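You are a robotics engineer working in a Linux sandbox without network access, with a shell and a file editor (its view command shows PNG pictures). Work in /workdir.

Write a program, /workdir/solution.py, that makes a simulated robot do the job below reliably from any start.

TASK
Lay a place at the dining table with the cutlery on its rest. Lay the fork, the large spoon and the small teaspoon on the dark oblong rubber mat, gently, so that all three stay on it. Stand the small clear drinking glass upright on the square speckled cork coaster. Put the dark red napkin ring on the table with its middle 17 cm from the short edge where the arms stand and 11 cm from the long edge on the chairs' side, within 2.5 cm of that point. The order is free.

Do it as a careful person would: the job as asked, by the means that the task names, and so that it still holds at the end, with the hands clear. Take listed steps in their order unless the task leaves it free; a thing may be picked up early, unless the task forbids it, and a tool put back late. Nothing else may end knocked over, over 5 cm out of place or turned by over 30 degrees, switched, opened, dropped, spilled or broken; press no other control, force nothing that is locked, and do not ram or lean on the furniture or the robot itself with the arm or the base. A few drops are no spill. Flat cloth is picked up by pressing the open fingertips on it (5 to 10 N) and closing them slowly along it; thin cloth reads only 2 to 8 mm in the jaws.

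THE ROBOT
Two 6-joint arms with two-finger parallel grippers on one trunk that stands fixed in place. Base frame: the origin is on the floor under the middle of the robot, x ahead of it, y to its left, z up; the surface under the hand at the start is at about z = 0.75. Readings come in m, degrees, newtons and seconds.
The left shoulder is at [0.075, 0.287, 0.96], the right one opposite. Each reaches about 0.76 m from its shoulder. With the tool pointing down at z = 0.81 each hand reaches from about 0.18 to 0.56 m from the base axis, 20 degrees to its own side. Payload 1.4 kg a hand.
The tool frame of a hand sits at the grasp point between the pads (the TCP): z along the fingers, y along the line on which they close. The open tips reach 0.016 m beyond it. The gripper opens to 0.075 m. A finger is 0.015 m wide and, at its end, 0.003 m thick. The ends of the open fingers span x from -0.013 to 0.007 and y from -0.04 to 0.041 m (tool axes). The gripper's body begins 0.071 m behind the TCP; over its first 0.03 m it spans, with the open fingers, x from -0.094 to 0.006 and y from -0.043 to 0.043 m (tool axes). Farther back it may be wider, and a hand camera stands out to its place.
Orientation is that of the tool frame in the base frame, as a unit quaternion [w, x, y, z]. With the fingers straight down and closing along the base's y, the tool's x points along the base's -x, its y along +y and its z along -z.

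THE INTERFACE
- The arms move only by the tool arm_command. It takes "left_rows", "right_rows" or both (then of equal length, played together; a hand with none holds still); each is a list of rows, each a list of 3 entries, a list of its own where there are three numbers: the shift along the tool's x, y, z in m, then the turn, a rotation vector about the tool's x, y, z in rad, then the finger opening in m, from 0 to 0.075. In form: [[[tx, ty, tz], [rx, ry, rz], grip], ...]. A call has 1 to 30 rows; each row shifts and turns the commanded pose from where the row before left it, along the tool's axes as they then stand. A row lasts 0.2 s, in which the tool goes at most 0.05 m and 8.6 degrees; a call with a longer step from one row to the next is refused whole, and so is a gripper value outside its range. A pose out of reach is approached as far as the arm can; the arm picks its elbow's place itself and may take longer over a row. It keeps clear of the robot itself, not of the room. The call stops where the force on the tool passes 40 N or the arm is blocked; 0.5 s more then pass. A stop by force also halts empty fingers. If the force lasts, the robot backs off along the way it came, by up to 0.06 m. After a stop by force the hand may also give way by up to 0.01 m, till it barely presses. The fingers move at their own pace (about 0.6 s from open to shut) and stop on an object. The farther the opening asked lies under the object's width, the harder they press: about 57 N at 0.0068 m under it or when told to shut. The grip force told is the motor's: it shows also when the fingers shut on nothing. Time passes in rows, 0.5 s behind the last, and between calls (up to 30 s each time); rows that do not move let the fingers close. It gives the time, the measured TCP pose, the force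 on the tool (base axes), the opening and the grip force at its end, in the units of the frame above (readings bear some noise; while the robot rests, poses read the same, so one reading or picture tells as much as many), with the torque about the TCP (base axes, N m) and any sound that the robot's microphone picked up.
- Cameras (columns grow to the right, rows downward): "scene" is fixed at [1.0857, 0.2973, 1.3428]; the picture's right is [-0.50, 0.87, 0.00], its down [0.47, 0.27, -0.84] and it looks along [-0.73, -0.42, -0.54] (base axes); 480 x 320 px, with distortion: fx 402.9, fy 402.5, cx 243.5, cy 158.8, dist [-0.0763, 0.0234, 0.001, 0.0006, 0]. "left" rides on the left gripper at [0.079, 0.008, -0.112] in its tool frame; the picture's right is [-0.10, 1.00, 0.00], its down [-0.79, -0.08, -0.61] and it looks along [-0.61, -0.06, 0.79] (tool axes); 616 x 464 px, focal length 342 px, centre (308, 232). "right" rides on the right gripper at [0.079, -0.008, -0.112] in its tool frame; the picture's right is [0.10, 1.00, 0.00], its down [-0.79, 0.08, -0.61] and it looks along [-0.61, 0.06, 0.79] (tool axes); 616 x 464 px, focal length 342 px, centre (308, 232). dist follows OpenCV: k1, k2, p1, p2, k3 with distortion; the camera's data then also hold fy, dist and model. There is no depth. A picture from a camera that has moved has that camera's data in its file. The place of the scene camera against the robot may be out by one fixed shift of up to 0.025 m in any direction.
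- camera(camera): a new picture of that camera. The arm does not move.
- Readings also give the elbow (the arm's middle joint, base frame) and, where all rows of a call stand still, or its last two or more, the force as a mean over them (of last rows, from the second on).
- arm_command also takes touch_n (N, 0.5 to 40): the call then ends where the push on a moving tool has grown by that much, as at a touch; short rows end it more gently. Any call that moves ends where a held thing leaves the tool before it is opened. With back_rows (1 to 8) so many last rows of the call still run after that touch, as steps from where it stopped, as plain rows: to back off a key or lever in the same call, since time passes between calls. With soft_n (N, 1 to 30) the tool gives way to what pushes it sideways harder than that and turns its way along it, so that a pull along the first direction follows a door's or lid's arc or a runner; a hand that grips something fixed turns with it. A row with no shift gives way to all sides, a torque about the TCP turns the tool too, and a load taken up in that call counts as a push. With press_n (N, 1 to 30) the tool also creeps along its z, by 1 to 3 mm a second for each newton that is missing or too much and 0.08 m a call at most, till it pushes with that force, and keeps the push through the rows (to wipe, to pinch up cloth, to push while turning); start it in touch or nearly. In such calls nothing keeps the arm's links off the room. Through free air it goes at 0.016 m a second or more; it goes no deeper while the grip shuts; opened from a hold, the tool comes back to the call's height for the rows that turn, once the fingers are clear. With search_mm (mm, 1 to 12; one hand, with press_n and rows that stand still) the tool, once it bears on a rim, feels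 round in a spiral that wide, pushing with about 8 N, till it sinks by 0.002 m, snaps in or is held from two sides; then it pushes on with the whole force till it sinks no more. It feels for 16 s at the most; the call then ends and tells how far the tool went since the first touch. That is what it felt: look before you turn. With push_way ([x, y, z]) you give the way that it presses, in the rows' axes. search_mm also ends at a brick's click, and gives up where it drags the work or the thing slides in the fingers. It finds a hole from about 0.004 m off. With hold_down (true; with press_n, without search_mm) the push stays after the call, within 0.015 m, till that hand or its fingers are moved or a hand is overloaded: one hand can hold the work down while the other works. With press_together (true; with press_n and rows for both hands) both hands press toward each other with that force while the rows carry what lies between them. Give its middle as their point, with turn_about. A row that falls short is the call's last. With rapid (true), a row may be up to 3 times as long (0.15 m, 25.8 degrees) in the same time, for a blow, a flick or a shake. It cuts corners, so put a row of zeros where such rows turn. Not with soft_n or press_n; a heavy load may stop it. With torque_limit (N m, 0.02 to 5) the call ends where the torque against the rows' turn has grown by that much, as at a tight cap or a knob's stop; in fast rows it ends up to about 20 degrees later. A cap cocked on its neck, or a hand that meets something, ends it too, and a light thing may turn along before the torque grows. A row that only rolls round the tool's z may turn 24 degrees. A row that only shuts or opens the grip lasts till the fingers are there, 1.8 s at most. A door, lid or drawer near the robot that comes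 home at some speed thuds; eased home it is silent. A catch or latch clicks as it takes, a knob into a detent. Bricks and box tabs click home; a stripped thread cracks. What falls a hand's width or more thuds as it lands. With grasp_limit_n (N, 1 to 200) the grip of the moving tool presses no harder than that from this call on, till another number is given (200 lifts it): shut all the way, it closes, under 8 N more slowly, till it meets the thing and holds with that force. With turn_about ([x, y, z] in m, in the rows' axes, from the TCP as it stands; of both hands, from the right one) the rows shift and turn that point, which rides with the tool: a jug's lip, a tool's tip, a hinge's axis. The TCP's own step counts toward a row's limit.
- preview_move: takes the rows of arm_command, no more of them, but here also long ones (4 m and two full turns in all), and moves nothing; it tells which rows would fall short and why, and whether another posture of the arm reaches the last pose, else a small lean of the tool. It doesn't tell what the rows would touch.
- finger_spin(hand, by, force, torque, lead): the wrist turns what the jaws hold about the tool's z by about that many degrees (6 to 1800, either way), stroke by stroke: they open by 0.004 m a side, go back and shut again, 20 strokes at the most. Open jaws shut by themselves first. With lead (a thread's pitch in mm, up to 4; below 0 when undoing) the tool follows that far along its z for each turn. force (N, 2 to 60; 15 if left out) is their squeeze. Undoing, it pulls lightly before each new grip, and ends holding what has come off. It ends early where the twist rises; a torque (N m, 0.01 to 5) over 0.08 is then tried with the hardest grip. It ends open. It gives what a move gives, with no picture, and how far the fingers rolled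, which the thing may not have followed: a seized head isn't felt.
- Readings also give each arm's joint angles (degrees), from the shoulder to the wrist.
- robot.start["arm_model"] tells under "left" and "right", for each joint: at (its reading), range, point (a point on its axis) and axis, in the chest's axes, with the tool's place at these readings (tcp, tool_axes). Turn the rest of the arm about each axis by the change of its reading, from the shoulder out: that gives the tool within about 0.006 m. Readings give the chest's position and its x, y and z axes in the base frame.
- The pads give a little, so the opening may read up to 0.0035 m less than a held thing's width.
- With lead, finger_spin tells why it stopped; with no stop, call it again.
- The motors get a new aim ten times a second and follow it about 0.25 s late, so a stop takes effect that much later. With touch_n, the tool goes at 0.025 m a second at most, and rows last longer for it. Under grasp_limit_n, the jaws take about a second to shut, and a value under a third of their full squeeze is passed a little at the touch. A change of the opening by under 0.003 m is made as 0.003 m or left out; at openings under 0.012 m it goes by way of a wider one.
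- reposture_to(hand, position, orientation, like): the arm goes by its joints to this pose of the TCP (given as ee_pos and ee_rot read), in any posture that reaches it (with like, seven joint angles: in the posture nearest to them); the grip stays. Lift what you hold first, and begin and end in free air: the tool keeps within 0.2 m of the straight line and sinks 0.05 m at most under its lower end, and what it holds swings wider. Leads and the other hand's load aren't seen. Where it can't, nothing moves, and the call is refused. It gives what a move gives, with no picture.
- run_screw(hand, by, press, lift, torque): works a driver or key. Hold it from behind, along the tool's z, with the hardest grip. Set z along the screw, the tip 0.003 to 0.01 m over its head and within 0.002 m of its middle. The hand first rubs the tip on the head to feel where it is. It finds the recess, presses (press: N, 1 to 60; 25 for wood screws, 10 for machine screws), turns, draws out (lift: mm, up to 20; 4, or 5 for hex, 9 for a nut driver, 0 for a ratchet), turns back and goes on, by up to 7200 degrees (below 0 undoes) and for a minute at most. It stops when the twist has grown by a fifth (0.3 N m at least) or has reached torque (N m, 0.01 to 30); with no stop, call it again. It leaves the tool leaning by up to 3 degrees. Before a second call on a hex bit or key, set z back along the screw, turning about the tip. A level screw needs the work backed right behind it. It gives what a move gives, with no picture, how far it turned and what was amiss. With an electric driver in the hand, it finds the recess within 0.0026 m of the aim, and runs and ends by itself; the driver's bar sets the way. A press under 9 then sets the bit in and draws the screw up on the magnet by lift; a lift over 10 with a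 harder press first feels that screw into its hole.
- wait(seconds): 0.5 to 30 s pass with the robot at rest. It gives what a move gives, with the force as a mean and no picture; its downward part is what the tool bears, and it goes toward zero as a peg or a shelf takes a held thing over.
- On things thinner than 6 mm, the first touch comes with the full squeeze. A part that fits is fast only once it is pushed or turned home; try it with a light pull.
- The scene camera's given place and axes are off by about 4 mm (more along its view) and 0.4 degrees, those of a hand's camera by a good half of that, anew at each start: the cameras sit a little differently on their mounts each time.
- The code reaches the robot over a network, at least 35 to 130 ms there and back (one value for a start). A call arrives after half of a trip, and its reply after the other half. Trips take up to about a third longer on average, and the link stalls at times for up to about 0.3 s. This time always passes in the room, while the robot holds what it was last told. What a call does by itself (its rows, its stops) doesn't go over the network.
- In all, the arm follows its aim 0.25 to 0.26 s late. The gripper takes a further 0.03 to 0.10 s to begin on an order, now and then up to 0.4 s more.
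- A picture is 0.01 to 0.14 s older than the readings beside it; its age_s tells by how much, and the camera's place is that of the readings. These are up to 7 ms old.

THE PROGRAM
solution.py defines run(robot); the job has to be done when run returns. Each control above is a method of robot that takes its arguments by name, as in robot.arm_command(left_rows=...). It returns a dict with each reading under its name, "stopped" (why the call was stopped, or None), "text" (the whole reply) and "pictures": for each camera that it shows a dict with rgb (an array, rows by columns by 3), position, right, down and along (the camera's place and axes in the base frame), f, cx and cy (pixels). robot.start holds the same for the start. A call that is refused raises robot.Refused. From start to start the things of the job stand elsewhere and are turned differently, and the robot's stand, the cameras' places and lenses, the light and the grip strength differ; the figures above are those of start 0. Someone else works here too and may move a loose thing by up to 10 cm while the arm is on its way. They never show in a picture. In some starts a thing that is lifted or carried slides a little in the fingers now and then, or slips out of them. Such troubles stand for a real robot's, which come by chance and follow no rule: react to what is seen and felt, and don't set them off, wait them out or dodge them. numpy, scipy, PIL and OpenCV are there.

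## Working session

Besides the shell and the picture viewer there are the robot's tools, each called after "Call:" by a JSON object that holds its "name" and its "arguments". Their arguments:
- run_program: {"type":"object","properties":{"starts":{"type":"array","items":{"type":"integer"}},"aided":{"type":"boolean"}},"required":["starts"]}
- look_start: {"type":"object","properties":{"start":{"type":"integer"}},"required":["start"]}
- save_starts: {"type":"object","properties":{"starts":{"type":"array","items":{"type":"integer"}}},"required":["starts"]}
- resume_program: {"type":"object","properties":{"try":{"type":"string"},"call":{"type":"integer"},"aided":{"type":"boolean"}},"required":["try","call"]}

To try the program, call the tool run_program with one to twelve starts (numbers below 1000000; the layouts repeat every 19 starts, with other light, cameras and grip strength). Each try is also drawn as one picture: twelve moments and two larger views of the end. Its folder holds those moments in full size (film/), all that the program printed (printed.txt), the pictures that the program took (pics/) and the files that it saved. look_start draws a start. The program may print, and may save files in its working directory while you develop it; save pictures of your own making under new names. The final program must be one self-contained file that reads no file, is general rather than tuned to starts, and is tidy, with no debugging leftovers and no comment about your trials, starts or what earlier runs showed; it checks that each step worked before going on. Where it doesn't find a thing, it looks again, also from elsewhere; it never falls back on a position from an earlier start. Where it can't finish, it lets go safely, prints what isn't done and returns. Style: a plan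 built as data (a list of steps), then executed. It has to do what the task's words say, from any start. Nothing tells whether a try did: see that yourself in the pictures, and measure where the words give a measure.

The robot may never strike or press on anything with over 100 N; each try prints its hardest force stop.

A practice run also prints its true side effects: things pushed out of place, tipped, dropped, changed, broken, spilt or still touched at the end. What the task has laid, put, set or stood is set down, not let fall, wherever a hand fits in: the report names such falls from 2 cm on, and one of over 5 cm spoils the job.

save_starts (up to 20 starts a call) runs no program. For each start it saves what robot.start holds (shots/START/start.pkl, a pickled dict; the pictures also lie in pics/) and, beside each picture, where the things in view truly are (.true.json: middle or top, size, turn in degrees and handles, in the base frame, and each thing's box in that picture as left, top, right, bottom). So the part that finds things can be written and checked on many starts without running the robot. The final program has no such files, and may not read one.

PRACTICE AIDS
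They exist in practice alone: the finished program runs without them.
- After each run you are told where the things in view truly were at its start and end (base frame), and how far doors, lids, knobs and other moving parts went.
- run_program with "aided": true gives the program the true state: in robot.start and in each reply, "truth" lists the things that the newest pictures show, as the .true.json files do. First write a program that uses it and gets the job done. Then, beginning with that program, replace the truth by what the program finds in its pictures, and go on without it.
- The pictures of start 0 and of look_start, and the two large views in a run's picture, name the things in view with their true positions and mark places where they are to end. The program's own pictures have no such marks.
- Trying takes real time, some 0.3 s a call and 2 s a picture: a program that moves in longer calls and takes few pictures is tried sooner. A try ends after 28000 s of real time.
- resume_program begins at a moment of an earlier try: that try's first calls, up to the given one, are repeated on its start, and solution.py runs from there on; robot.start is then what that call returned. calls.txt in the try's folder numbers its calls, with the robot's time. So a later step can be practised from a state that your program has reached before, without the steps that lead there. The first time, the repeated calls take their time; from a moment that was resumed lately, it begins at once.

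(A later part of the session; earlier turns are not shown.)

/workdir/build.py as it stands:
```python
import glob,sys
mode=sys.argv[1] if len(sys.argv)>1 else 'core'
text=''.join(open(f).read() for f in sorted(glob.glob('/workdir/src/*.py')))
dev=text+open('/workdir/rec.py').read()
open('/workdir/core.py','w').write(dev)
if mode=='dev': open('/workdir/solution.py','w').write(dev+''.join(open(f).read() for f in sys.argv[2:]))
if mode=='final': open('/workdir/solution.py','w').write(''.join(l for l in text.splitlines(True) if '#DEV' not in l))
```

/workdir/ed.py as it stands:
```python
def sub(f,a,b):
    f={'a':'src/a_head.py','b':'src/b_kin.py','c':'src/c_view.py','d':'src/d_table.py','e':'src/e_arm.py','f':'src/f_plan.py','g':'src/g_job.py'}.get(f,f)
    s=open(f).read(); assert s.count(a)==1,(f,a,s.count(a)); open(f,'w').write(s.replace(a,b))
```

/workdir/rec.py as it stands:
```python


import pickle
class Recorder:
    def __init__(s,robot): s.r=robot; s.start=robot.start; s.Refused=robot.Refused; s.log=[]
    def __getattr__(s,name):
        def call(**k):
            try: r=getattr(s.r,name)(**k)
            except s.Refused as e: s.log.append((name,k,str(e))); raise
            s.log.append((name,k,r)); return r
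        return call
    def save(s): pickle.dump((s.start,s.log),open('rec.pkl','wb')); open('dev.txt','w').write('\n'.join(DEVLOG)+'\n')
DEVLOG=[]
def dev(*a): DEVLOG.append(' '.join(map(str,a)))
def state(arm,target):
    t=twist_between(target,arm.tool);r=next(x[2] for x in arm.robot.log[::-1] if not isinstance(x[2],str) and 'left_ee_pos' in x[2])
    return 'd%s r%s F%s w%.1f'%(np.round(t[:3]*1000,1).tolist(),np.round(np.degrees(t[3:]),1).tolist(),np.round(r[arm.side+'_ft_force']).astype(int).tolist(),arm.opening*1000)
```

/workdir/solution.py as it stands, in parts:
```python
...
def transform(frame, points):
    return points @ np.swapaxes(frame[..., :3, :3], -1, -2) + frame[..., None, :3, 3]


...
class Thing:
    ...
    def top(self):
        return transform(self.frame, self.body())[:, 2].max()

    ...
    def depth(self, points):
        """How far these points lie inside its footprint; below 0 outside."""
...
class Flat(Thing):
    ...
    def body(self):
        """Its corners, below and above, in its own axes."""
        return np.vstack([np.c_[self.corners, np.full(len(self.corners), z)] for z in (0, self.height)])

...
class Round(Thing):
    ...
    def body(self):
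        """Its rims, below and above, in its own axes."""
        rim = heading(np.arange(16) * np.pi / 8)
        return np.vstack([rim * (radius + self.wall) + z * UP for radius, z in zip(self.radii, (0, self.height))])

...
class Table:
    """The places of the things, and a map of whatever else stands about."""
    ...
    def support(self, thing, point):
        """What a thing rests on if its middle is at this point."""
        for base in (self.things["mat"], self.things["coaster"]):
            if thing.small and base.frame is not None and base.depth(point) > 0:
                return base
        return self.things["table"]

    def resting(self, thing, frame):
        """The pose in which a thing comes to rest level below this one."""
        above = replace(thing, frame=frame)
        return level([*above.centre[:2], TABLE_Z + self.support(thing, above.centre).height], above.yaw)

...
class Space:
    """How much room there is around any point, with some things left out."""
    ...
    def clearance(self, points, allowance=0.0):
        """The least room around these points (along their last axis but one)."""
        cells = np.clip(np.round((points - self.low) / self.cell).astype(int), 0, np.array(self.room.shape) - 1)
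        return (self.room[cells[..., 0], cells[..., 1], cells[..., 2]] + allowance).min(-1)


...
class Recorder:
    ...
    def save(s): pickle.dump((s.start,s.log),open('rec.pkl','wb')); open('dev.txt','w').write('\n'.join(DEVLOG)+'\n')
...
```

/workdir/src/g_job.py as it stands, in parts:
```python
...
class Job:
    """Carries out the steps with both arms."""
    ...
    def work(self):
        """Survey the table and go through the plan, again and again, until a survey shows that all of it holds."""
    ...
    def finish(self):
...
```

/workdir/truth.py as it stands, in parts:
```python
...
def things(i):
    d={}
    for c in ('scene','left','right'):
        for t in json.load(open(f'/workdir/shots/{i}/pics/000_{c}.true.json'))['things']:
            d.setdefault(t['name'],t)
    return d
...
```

View /workdir/runs/026_start122/film.png

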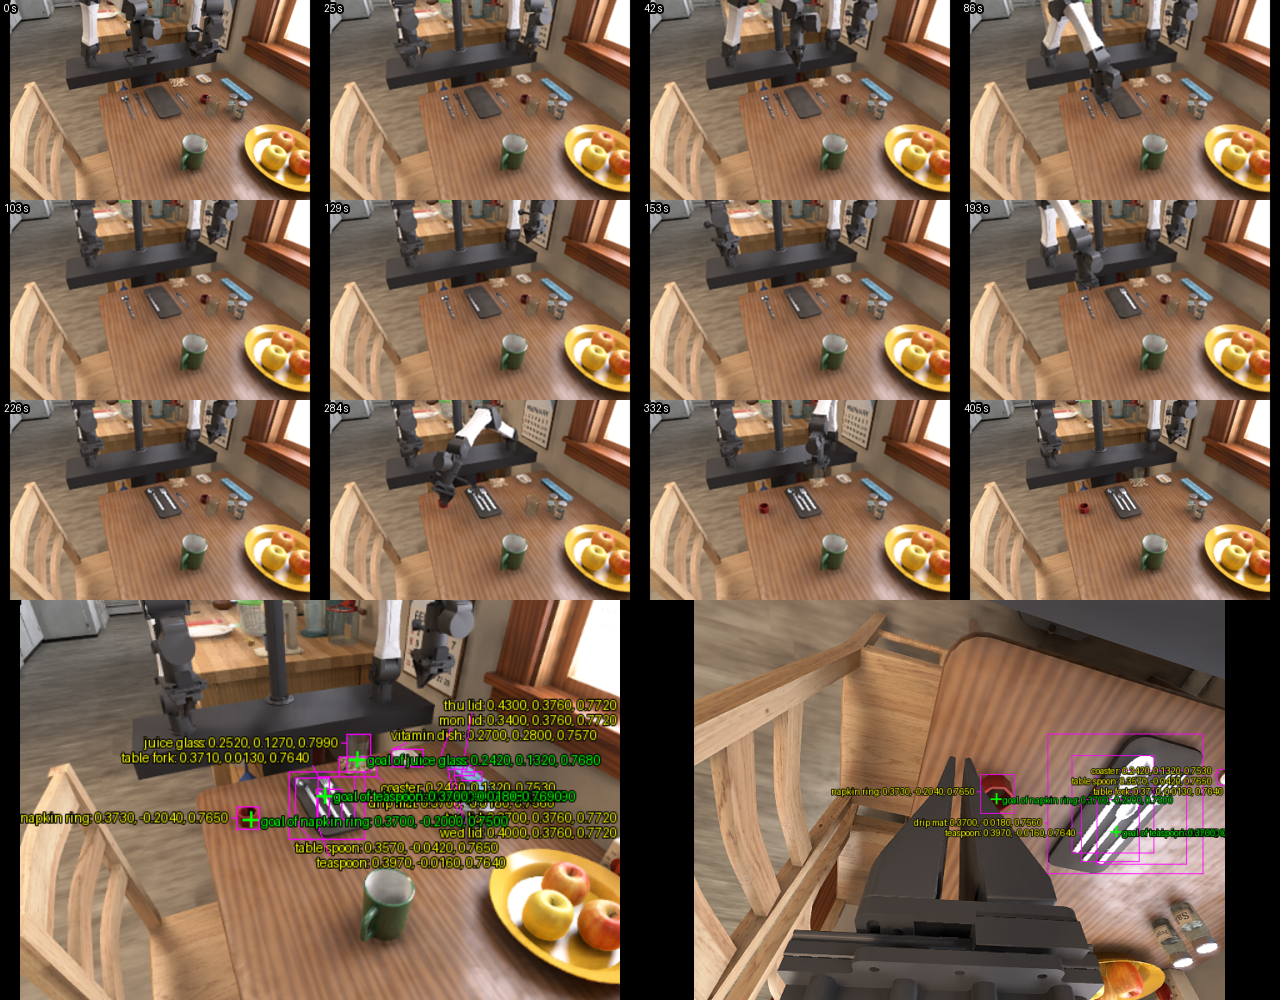

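```bash
cd /workdir && python3 - <<'EOF'
from ed import sub
sub('g','''        room = np.minimum(Space(self.table, (thing,)).clearance(points[:, None]),
                          self.table.things["table"].depth(points)) - thing.size / 2
''','''        top, room = self.table.things["table"], Space(self.table, (thing,)).clearance(points[:, None])
        room = (room if top.frame is None else np.minimum(room, top.depth(points))) - thing.size / 2
''')
sub('g','''        return transform(held.frame, held.body())[:, 2].min() - self.table.support(held, held.centre).top
''','''        return transform(held.frame, held.body())[:, 2].min() - self.table.resting(held, held.frame)[2, 3]
''')
sub('g','''    job = Job(robot)
    try:  #DEV
        job.work()  #DEV
        job.finish()  #DEV
    finally:  #DEV
        robot.save()  #DEV
    return  #DEV
    job.work()
    job.finish()''','''    job = Job(robot)
    try:
        job.work()
    finally:
        job.finish()
        robot.save()  #DEV''')
EOF
tail -12 src/g_job.py; cat x_drop.py
cat > x_miss.py <<'EOF'

# injector: some things are not found in the first survey
_locate=Table.locate; _survey=Table.survey; _n=[0]
import random
_miss=[]
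def survey(self,v):
    _n[0]+=1
    return _survey(self,v)
def locate(self,thing,views,*a,**k):
    if not _miss: _miss.extend(['table',random.SystemRandom().choice(['coaster','pill box','spoon','glass','ring'])]); print('missing',_miss)
    if _n[0]==1 and len(views)>1 and thing.name in _miss: return False
    return _locate(self,thing,views,*a,**k)
Table.locate=locate; Table.survey=survey
EOF
python3 build.py dev x_miss.py && python3 -m py_compile solution.py && echo ok; grep -l relay runs/02[2-6]*/dev.txt
```

```text
        for step in self.pending():
            print(f"Not done: {step}.")


def run(robot):
    robot = Recorder(robot)  #DEV
    job = Job(robot)
    try:
        job.work()
    finally:
        job.finish()
        robot.save()  #DEV


# test build: lets each thing drop once on its way (cutlery near the mat's edge), to exercise the recovery
_travel = Job.travel
DROPS = {'fork': 1, 'spoon': 1, 'teaspoon': 1, 'ring': 1, 'glass': 1}
RNG = []
def travel(self, arm, end):
    if not RNG: RNG.append(np.random.default_rng(int(abs(sum(arm.robot.start['left_ee_pos']) + sum(arm.robot.start['right_joint angles'])) * 1e4)))
    path = self.way(arm, end) if arm.thing and DROPS[arm.thing.name] else None
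    if path is None: return _travel(self, arm, end)
    DROPS[arm.thing.name] -= 1
    if arm.thing.long:
        depth = self.table.things['mat'].depth((path @ arm.hold)[:, :3, 3])
        k = max(2, int(np.argmin(np.abs(depth - RNG[0].uniform(-0.012, 0.008)))))
        arm.follow(path[:k + 1], 0.018)
        arm.settle(twisted(path[k], np.r_[0, 0, 0, 0, 0, RNG[0].uniform(-0.12, 0.12)]))
        reply = arm.robot.arm_command(**{arm.side + '_rows': [[[0, 0, 0], [0, 0, 0], 0.03]] * 2}); arm.note(reply)
    else:
        aims = arm.aims(path, 0.018)
        k = int(RNG[0].integers(0, max(1, len(aims) - 2)))
        if k > 20: arm.play(aims[:k - 10]); aims, k = aims[k - 10:], 10
        aims = aims[:k + 3]; rows = arm.rows(aims)
        for row in rows[arm.side + '_rows'][k:]: row[2] = min(0.075, arm.thing.width + 0.008)
        reply = arm.robot.arm_command(**rows); arm.note(reply); arm.aim = aims[-1]
    if reply['stopped']: arm.come_to_rest()
    dev('DROPPED', arm.thing.name, k, np.round(arm.tool[:3, 3] * 1000), reply['stopped'])
    arm.set_grip(0)
    raise Trouble('dropped but still between the fingers')
Job.travel = travel
MOST_SURVEYS = 14
ok
runs/023_start110/dev.txt
runs/023_start117/dev.txt
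runs/024_start110/dev.txt
runs/026_start119/dev.txt
```

Call:
{"name": "run_program", "arguments": {"starts": [110,117,119]}}

```text
start 110: the program ran to its end; ended at 439 s after 357 calls; force stops 0; side effects: none; picture: runs/027_start110/film.png
truly, at the start (base frame, m): table fork middle [0.45, -0.12, 0.752], turned -180.0 degrees; drip mat middle [0.47, -0.02, 0.756], turned 90.0 degrees; table spoon middle [0.45, -0.18, 0.753], turned 180.0 degrees; teaspoon middle [0.5, 0.08, 0.752], turned 180.0 degrees; napkin ring middle [0.571, 0.19, 0.765], turned 53.0 degrees; left table setting top [0.62, -0.13, 0.75], turned 90.0 degrees; juice glass middle [0.696, 0.132, 0.793], turned 107.0 degrees; coaster middle [0.354, 0.129, 0.753], turned 141.0 degrees; vitamin tablet middle [0.35, 0.28, 0.757], turned 0.0 degrees; vitamin tablet middle [0.37, 0.28, 0.757], turned 0.0 degrees; vitamin dish middle [0.37, 0.28, 0.757], turned 0.0 degrees; vitamin tablet middle [0.39, 0.28, 0.757], turned 0.0 degrees; mon lid middle [0.44, 0.376, 0.772], turned to -0.0 degrees (shut 0.0, open 110.0); tue lid middle [0.47, 0.376, 0.772], turned to -0.0 degrees (shut 0.0, open 110.0); wed lid middle [0.5, 0.376, 0.772], turned to -0.0 degrees (shut 0.0, open 110.0); thu lid middle [0.53, 0.376, 0.772], turned to -0.0 degrees (shut 0.0, open 110.0)
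truly, at the end (base frame, m): table fork middle [0.471, 0.009, 0.764], turned -180.0 degrees; drip mat middle [0.47, -0.02, 0.756], turned 90.0 degrees; table spoon middle [0.463, -0.047, 0.765], turned -180.0 degrees; teaspoon middle [0.509, -0.022, 0.764], turned -180.0 degrees; napkin ring middle [0.467, -0.201, 0.765], turned -19.0 degrees; left table setting top [0.62, -0.13, 0.75], turned 90.0 degrees; juice glass middle [0.353, 0.132, 0.799], turned 36.0 degrees; coaster middle [0.354, 0.129, 0.753], turned 141.0 degrees; vitamin tablet middle [0.35, 0.28, 0.757], turned 0.0 degrees; vitamin tablet middle [0.37, 0.28, 0.757], turned 0.0 degrees; vitamin dish middle [0.37, 0.28, 0.757], turned 0.0 degrees; vitamin tablet middle [0.39, 0.28, 0.757], turned 0.0 degrees; mon lid middle [0.44, 0.376, 0.772], turned to -0.0 degrees (shut 0.0, open 110.0); tue lid middle [0.47, 0.376, 0.772], turned to -0.0 degrees (shut 0.0, open 110.0); wed lid middle [0.5, 0.376, 0.772], turned to -0.0 degrees (shut 0.0, open 110.0); thu lid middle [0.53, 0.376, 0.772], turned to -0.0 degrees (shut 0.0, open 110.0)
truly, parts that move: mon lid turns from 0 (shut) to 110 (open) degrees: -0 at the start, -0 to -0 on the way, -0 at the end; tue lid turns from 0 (shut) to 110 (open) degrees: -0 at the start, -0 to -0 on the way, -0 at the end; wed lid turns from 0 (shut) to 110 (open) degrees: -0 at the start, -0 to -0 on the way, -0 at the end; thu lid turns from 0 (shut) to 110 (open) degrees: -0 at the start, -0 to -0 on the way, -0 at the end; fri lid turns from 0 (shut) to 110 (open) degrees: -0 at the start, -0 to -0 on the way, -0 at the end; sat lid turns from 0 (shut) to 110 (open) degrees: -0 at the start, -0 to -0 on the way, -0 at the end; sun lid turns from 0 (shut) to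 110 (open) degrees: -0 at the start, -0 to -0 on the way, -0 at the end
missing ['table', 'pill box']

start 117: the program ran to its end; ended at 408 s after 345 calls; force stops 0; side effects: none; picture: runs/027_start117/film.png
truly, at the start (base frame, m): table fork middle [0.4, -0.12, 0.752], turned -180.0 degrees; drip mat middle [0.42, -0.02, 0.756], turned 90.0 degrees; table spoon middle [0.4, -0.18, 0.753], turned 180.0 degrees; teaspoon middle [0.45, 0.08, 0.752], turned 180.0 degrees; napkin ring middle [0.575, 0.178, 0.765], turned 79.0 degrees; left table setting top [0.57, -0.13, 0.75], turned 90.0 degrees; juice glass middle [0.603, 0.053, 0.793], turned -46.0 degrees; coaster middle [0.308, 0.139, 0.753], turned 6.0 degrees; vitamin tablet middle [0.32, 0.28, 0.757], turned 0.0 degrees; vitamin tablet middle [0.3, 0.28, 0.757], turned 0.0 degrees; vitamin tablet middle [0.34, 0.28, 0.757], turned 0.0 degrees; vitamin dish middle [0.32, 0.28, 0.757], turned 0.0 degrees; mon lid middle [0.39, 0.376, 0.772], turned to -0.0 degrees (shut 0.0, open 110.0); tue lid middle [0.42, 0.376, 0.772], turned to -0.0 degrees (shut 0.0, open 110.0); wed lid middle [0.45, 0.376, 0.772], turned to -0.0 degrees (shut 0.0, open 110.0); salt shaker middle [0.6, 0.25, 0.792], turned 0.0 degrees
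truly, at the end (base frame, m): table fork middle [0.419, 0.014, 0.764], turned -180.0 degrees; drip mat middle [0.42, -0.02, 0.756], turned 90.0 degrees; table spoon middle [0.412, -0.046, 0.765], turned -180.0 degrees; teaspoon middle [0.444, -0.013, 0.764], turned -180.0 degrees; napkin ring middle [0.423, -0.199, 0.765], turned -21.0 degrees; left table setting top [0.57, -0.13, 0.75], turned 90.0 degrees; juice glass middle [0.306, 0.144, 0.799], turned 13.0 degrees; coaster middle [0.308, 0.139, 0.753], turned 6.0 degrees; vitamin tablet middle [0.3, 0.28, 0.757], turned 0.0 degrees; vitamin tablet middle [0.32, 0.28, 0.757], turned 0.0 degrees; vitamin dish middle [0.32, 0.28, 0.757], turned 0.0 degrees; vitamin tablet middle [0.34, 0.28, 0.757], turned 0.0 degrees; mon lid middle [0.39, 0.376, 0.772], turned to -0.0 degrees (shut 0.0, open 110.0); tue lid middle [0.42, 0.376, 0.772], turned to -0.0 degrees (shut 0.0, open 110.0); wed lid middle [0.45, 0.376, 0.772], turned to -0.0 degrees (shut 0.0, open 110.0); thu lid middle [0.48, 0.376, 0.772], turned to -0.0 degrees (shut 0.0, open 110.0)
truly, parts that move: mon lid turns from 0 (shut) to 110 (open) degrees: -0 at the start, -0 to -0 on the way, -0 at the end; tue lid turns from 0 (shut) to 110 (open) degrees: -0 at the start, -0 to -0 on the way, -0 at the end; wed lid turns from 0 (shut) to 110 (open) degrees: -0 at the start, -0 to -0 on the way, -0 at the end; thu lid turns from 0 (shut) to 110 (open) degrees: -0 at the start, -0 to -0 on the way, -0 at the end; sat lid turns from 0 (shut) to 110 (open) degrees: -0 at the start, -0 to -0 on the way, -0 at the end; fri lid turns from 0 (shut) to 110 (open) degrees: -0 at the start, -0 to -0 on the way, -0 at the end; sun lid turns from 0 (shut) to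 110 (open) degrees: -0 at the start, -0 to -0 on the way, -0 at the end
missing ['table', 'pill box']
Trying again: the teaspoon is not to be seen where it was.

start 119: the program ran to its end; ended at 385 s after 322 calls; force stops 0; side effects: none; picture: runs/027_start119/film.png
truly, at the start (base frame, m): table fork middle [0.4, -0.12, 0.752], turned -180.0 degrees; drip mat middle [0.42, -0.02, 0.756], turned 90.0 degrees; table spoon middle [0.4, -0.18, 0.753], turned -180.0 degrees; teaspoon middle [0.45, 0.08, 0.752], turned -180.0 degrees; napkin ring middle [0.518, 0.181, 0.765], turned 9.0 degrees; left table setting top [0.57, -0.13, 0.75], turned 90.0 degrees; juice glass middle [0.602, 0.115, 0.793], turned -68.0 degrees; coaster middle [0.291, 0.119, 0.753], turned -142.0 degrees; vitamin tablet middle [0.3, 0.28, 0.757], turned 0.0 degrees; vitamin tablet middle [0.32, 0.28, 0.757], turned 0.0 degrees; vitamin dish middle [0.32, 0.28, 0.757], turned 0.0 degrees; vitamin tablet middle [0.34, 0.28, 0.757], turned 0.0 degrees; mon lid middle [0.39, 0.377, 0.772], turned to -0.0 degrees (shut 0.0, open 110.0); tue lid middle [0.42, 0.377, 0.772], turned to -0.0 degrees (shut 0.0, open 110.0); wed lid middle [0.45, 0.377, 0.772], turned to -0.0 degrees (shut 0.0, open 110.0); thu lid middle [0.48, 0.377, 0.772], turned to -0.0 degrees (shut 0.0, open 110.0)
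truly, at the end (base frame, m): table fork middle [0.421, 0.013, 0.764], turned -180.0 degrees; drip mat middle [0.42, -0.02, 0.756], turned 90.0 degrees; table spoon middle [0.417, -0.041, 0.765], turned -180.0 degrees; teaspoon middle [0.461, -0.014, 0.764], turned 180.0 degrees; napkin ring middle [0.425, -0.199, 0.765], turned 9.0 degrees; left table setting top [0.57, -0.13, 0.75], turned 90.0 degrees; juice glass middle [0.293, 0.119, 0.799], turned -108.0 degrees; coaster middle [0.291, 0.119, 0.753], turned -142.0 degrees; vitamin tablet middle [0.3, 0.28, 0.757], turned 0.0 degrees; vitamin tablet middle [0.32, 0.28, 0.757], turned 0.0 degrees; vitamin dish middle [0.32, 0.28, 0.757], turned 0.0 degrees; vitamin tablet middle [0.34, 0.28, 0.757], turned 0.0 degrees; mon lid middle [0.39, 0.377, 0.772], turned to -0.0 degrees (shut 0.0, open 110.0); tue lid middle [0.42, 0.377, 0.772], turned to -0.0 degrees (shut 0.0, open 110.0); wed lid middle [0.45, 0.377, 0.772], turned to -0.0 degrees (shut 0.0, open 110.0); thu lid middle [0.48, 0.377, 0.772], turned to -0.0 degrees (shut 0.0, open 110.0)
truly, parts that move: mon lid turns from 0 (shut) to 110 (open) degrees: -0 at the start, -0 to -0 on the way, -0 at the end; tue lid turns from 0 (shut) to 110 (open) degrees: -0 at the start, -0 to -0 on the way, -0 at the end; wed lid turns from 0 (shut) to 110 (open) degrees: -0 at the start, -0 to -0 on the way, -0 at the end; thu lid turns from 0 (shut) to 110 (open) degrees: -0 at the start, -0 to -0 on the way, -0 at the end; sat lid turns from 0 (shut) to 110 (open) degrees: -0 at the start, -0 to -0 on the way, -0 at the end; fri lid turns from 0 (shut) to 110 (open) degrees: -0 at the start, -0 to -0 on the way, -0 at the end; sun lid turns from 0 (shut) to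 110 (open) degrees: -0 at the start, -0 to -0 on the way, -0 at the end
missing ['table', 'pill box']
```

```bash
cd /workdir && grep -n -B8 -A14 '^!!' runs/027_start117/dev.txt | cut -c1-170
```

```text
41-choose teaspoon ['0.5', '1.2']
42-== teaspoon left  yaw -1 tilt 16
43-travel right 67 top 0.980
44-travel left 62 top 0.981
45-  locate teaspoon 1 ['1.00+0.00'] [-0.6 -3.7]
46-near d[0.9, 0.4, 0.3] r[0.1, -0.0, 0.2] F[0, 1, 2] w32.5
47-  locate teaspoon 1 ['0.00+0.00', '0.00-0.15', '0.00-0.15'] [0.  0.6]
48-  locate teaspoon 1 ['0.58-0.15', '0.55-0.15', '0.06+0.00'] [-56.7 -40.1]
49:!! 129 the teaspoon is not to be seen where it was
50-  locate teaspoon 1 ['0.97-0.15', '0.96-0.15', '0.00+0.00'] [45.3 48.1]
51-choose teaspoon ['0.5', '6.2']
52-== teaspoon left  yaw -0 tilt 16
53-travel left 17 top 0.847
54-  locate teaspoon 1 ['1.00+0.00'] [-0.   1.9]
55-near d[0.6, -0.3, 0.8] r[-0.1, 0.1, -0.0] F[-2, 0, 0] w32.5
56-  locate teaspoon 1 ['0.98+0.00'] [ 0.4 -1. ]
57-near d[-1.0, -0.2, 0.6] r[0.0, 0.1, -0.2] F[-2, 0, 1] w32.5
58-lags -5:4.1
59-down d[-3.0, 0.7, -0.9] r[0.3, 0.6, 0.1] F[-5, 1, 4] w32.2
60-shut d[0.9, -0.9, -0.5] r[-0.3, -0.3, 0.1] F[-1, 0, 3] w9.5
61-travel left 34 top 0.801
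62-  locate mat 1 ['0.98+0.15'] [ 2.5 -5.2]
63-lags 18:1.7 13:1.3 9:0.4 4:-1.3 -0:2.1 -5:6.2
```

```bash
cd /workdir && cp -r src src_v5 && python3 build.py final && python3 -m py_compile solution.py && wc solution.py && grep -n -i "dev\b\|dev(\|Recorder\|pickle\|open(\|lags\|truth\|start [0-9]\|trial run\|debug" solution.py; awk 'length>120{print FILENAME": "FNR}' solution.py; python3 -m pyflakes solution.py 2>&1 | head; python3 - <<'EOF'
import ast,re,collections
src=open('/workdir/solution.py').read();t=ast.parse(src)
names=collections.Counter(re.findall(r'[A-Za-z_]\w*',src))
defs=[]
for n in ast.walk(t):
    if isinstance(n,(ast.FunctionDef,ast.ClassDef)): defs.append(n.name)
    if isinstance(n,ast.Name) and isinstance(n.ctx,ast.Store): defs.append(n.id)
    if isinstance(n,ast.Attribute) and isinstance(n.ctx,ast.Store): defs.append(n.attr)
    if isinstance(n,ast.arg): defs.append(n.arg)
    if isinstance(n,ast.alias): defs.append(n.asname or n.name)
print('used once:',sorted({d for d in defs if names[d]<2}))
# unused locals / args
for f in ast.walk(t):
    if isinstance(f,ast.FunctionDef):
        st={n.id for n in ast.walk(f) if isinstance(n,ast.Name) and isinstance(n.ctx,ast.Store)}|{a.arg for a in f.args.args}
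        ld={n.id for n in ast.walk(f) if isinstance(n,ast.Name) and isinstance(n.ctx,ast.Load)}
        u=st-ld-{'_','self'}
        if u: print(f.name,u)
EOF
grep -n "#" solution.py | grep -v "# ------" | sed 's/.*#/#/' | head -70; cat -s solution.py | diff - solution.py | grep -c '^>' 
```

```text
 1380  8001 69511 solution.py
python3.13: No module named pyflakes
used once: ['run']
fallen {'views', 'high', 'low'}
# the fingertips in the tool frame
# tool z, far x, thickness
# with a straighter elbow the arm follows its aim badly
# joint offsets, then a shift and a turn in the tool's axes
# what the arm's steady error leaves unexplained in this picture
# its pose, at the middle of its underside; None while it is not known
# a rise beyond this is the edge of something else
# the share of its outline that has to be seen on edges
# whether it is put on other things, and not they on it
# whether the outline goes all the way round
# between the jaws
# how much wider the jaws open for it
# the limit of the grip's force
# in N, if it is enough to pull the arm down
# how high it is carried: low, but with room to slide down in the fingers
# whether it is long and thin, so that it can lie across another thing
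# heights of the outline where it faces the camera, and where not
# where it is gripped, from its middle toward its head
# of its outline, at the foot and at the top
# the height where its outline begins
# how far it reaches beyond its outline
# how freely a fit may shift and turn a thing
# how much less of a thing's outline will do where it is expected
# how far each joint trails its aim
# N m per rad
# the pose in which it waits, and the other arm
# what it holds, and the pose of that in the tool frame
# the weight that it bears
# grasps that came to nothing
# the jaws have centred it
# the beam that carries the arms
# the fingertips need less room than the rest
# Where each hand looks from (x, y, z, yaw, tilt). The last place is also where it waits.
# How the lookouts change from one survey to the next, so that what was not found is looked for from elsewhere.
# in all, and between two surveys
# -- moving
# -- looking
# -- choosing
# -- taking and setting down
# -- the whole job
56
```

```bash
cd /workdir && python3 - <<'EOF'
from ed import sub
sub('d','''        for level in range(4, len(levels)):
            solid[level] &= ndimage.maximum_filter(solid[level - 3:level].any(0), 5)''','''        for layer in range(4, len(levels)):
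            solid[layer] &= ndimage.maximum_filter(solid[layer - 3:layer].any(0), 5)''')
sub('f','''        for level in np.arange(self.cell / 4, 0.24, self.cell):
            solid = np.uint8(heights > level)''','''        for height in np.arange(self.cell / 4, 0.24, self.cell):
            solid = np.uint8(heights > height)''')
sub('c','''            fit = sum(cv2.filter2D(slopes[..., i], -1, kernel[..., i], anchor=(-int(first[1]), -int(first[0])),
                                   borderType=cv2.BORDER_CONSTANT) for i in range(2))
            best_yaw[fit > best] = yaw
            best = np.maximum(best, fit)''','''            match = sum(cv2.filter2D(slopes[..., i], -1, kernel[..., i], anchor=(-int(first[1]), -int(first[0])),
                                     borderType=cv2.BORDER_CONSTANT) for i in range(2))
            best_yaw[match > best] = yaw
            best = np.maximum(best, match)''')
sub('g','''}


# How the lookouts''','''}

# How the lookouts''')
sub('g','''    def finish(self):
''','''    def finish(self):
        """Leave both hands empty and clear of the table, and tell what is not done."""
''')
EOF
python3 build.py final && python3 -m py_compile solution.py && grep -n -A10 "def touch_down" solution.py && tail -22 solution.py && md5sum solution.py
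```

```text
910:    def touch_down(self, target, first):
911-        """Lower the hand in steps, from the height first over this pose to below it, until something holds it up."""
912-        for height in np.arange(first, -0.015, -0.0045):
913-            self.move_to(shifted(target, height * UP), 0.005)
914-            if self.tool[2, 3] > target[2, 3] + height + np.interp(height, [0, 0.01], [0.003, 0.008]):
915-                break
916-
917-    def set_grip(self, opening, **options):
918-        self.grip = float(min(FULL_OPENING, opening))
919-        self.play(np.array([self.aim] * 2), **options)
920-
                    return
                for move in islice(iter(self.next_move, None), MOST_MOVES):
                    self.transfer(*move)
            except self.troubles as trouble:
                print(f"Looking round again: {trouble}.")

    def finish(self):
        """Leave both hands empty and clear of the table, and tell what is not done."""
        for arm in self.arms:
            for action in (self.free_hand, self.park):
                with suppress(*self.troubles):
                    action(arm)
        for step in self.pending():
            print(f"Not done: {step}.")


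def run(robot):
    job = Job(robot)
    try:
        job.work()
    finally:
        job.finish()
c51683ed788e14a939d65b50b2bf2c0c  solution.py
```

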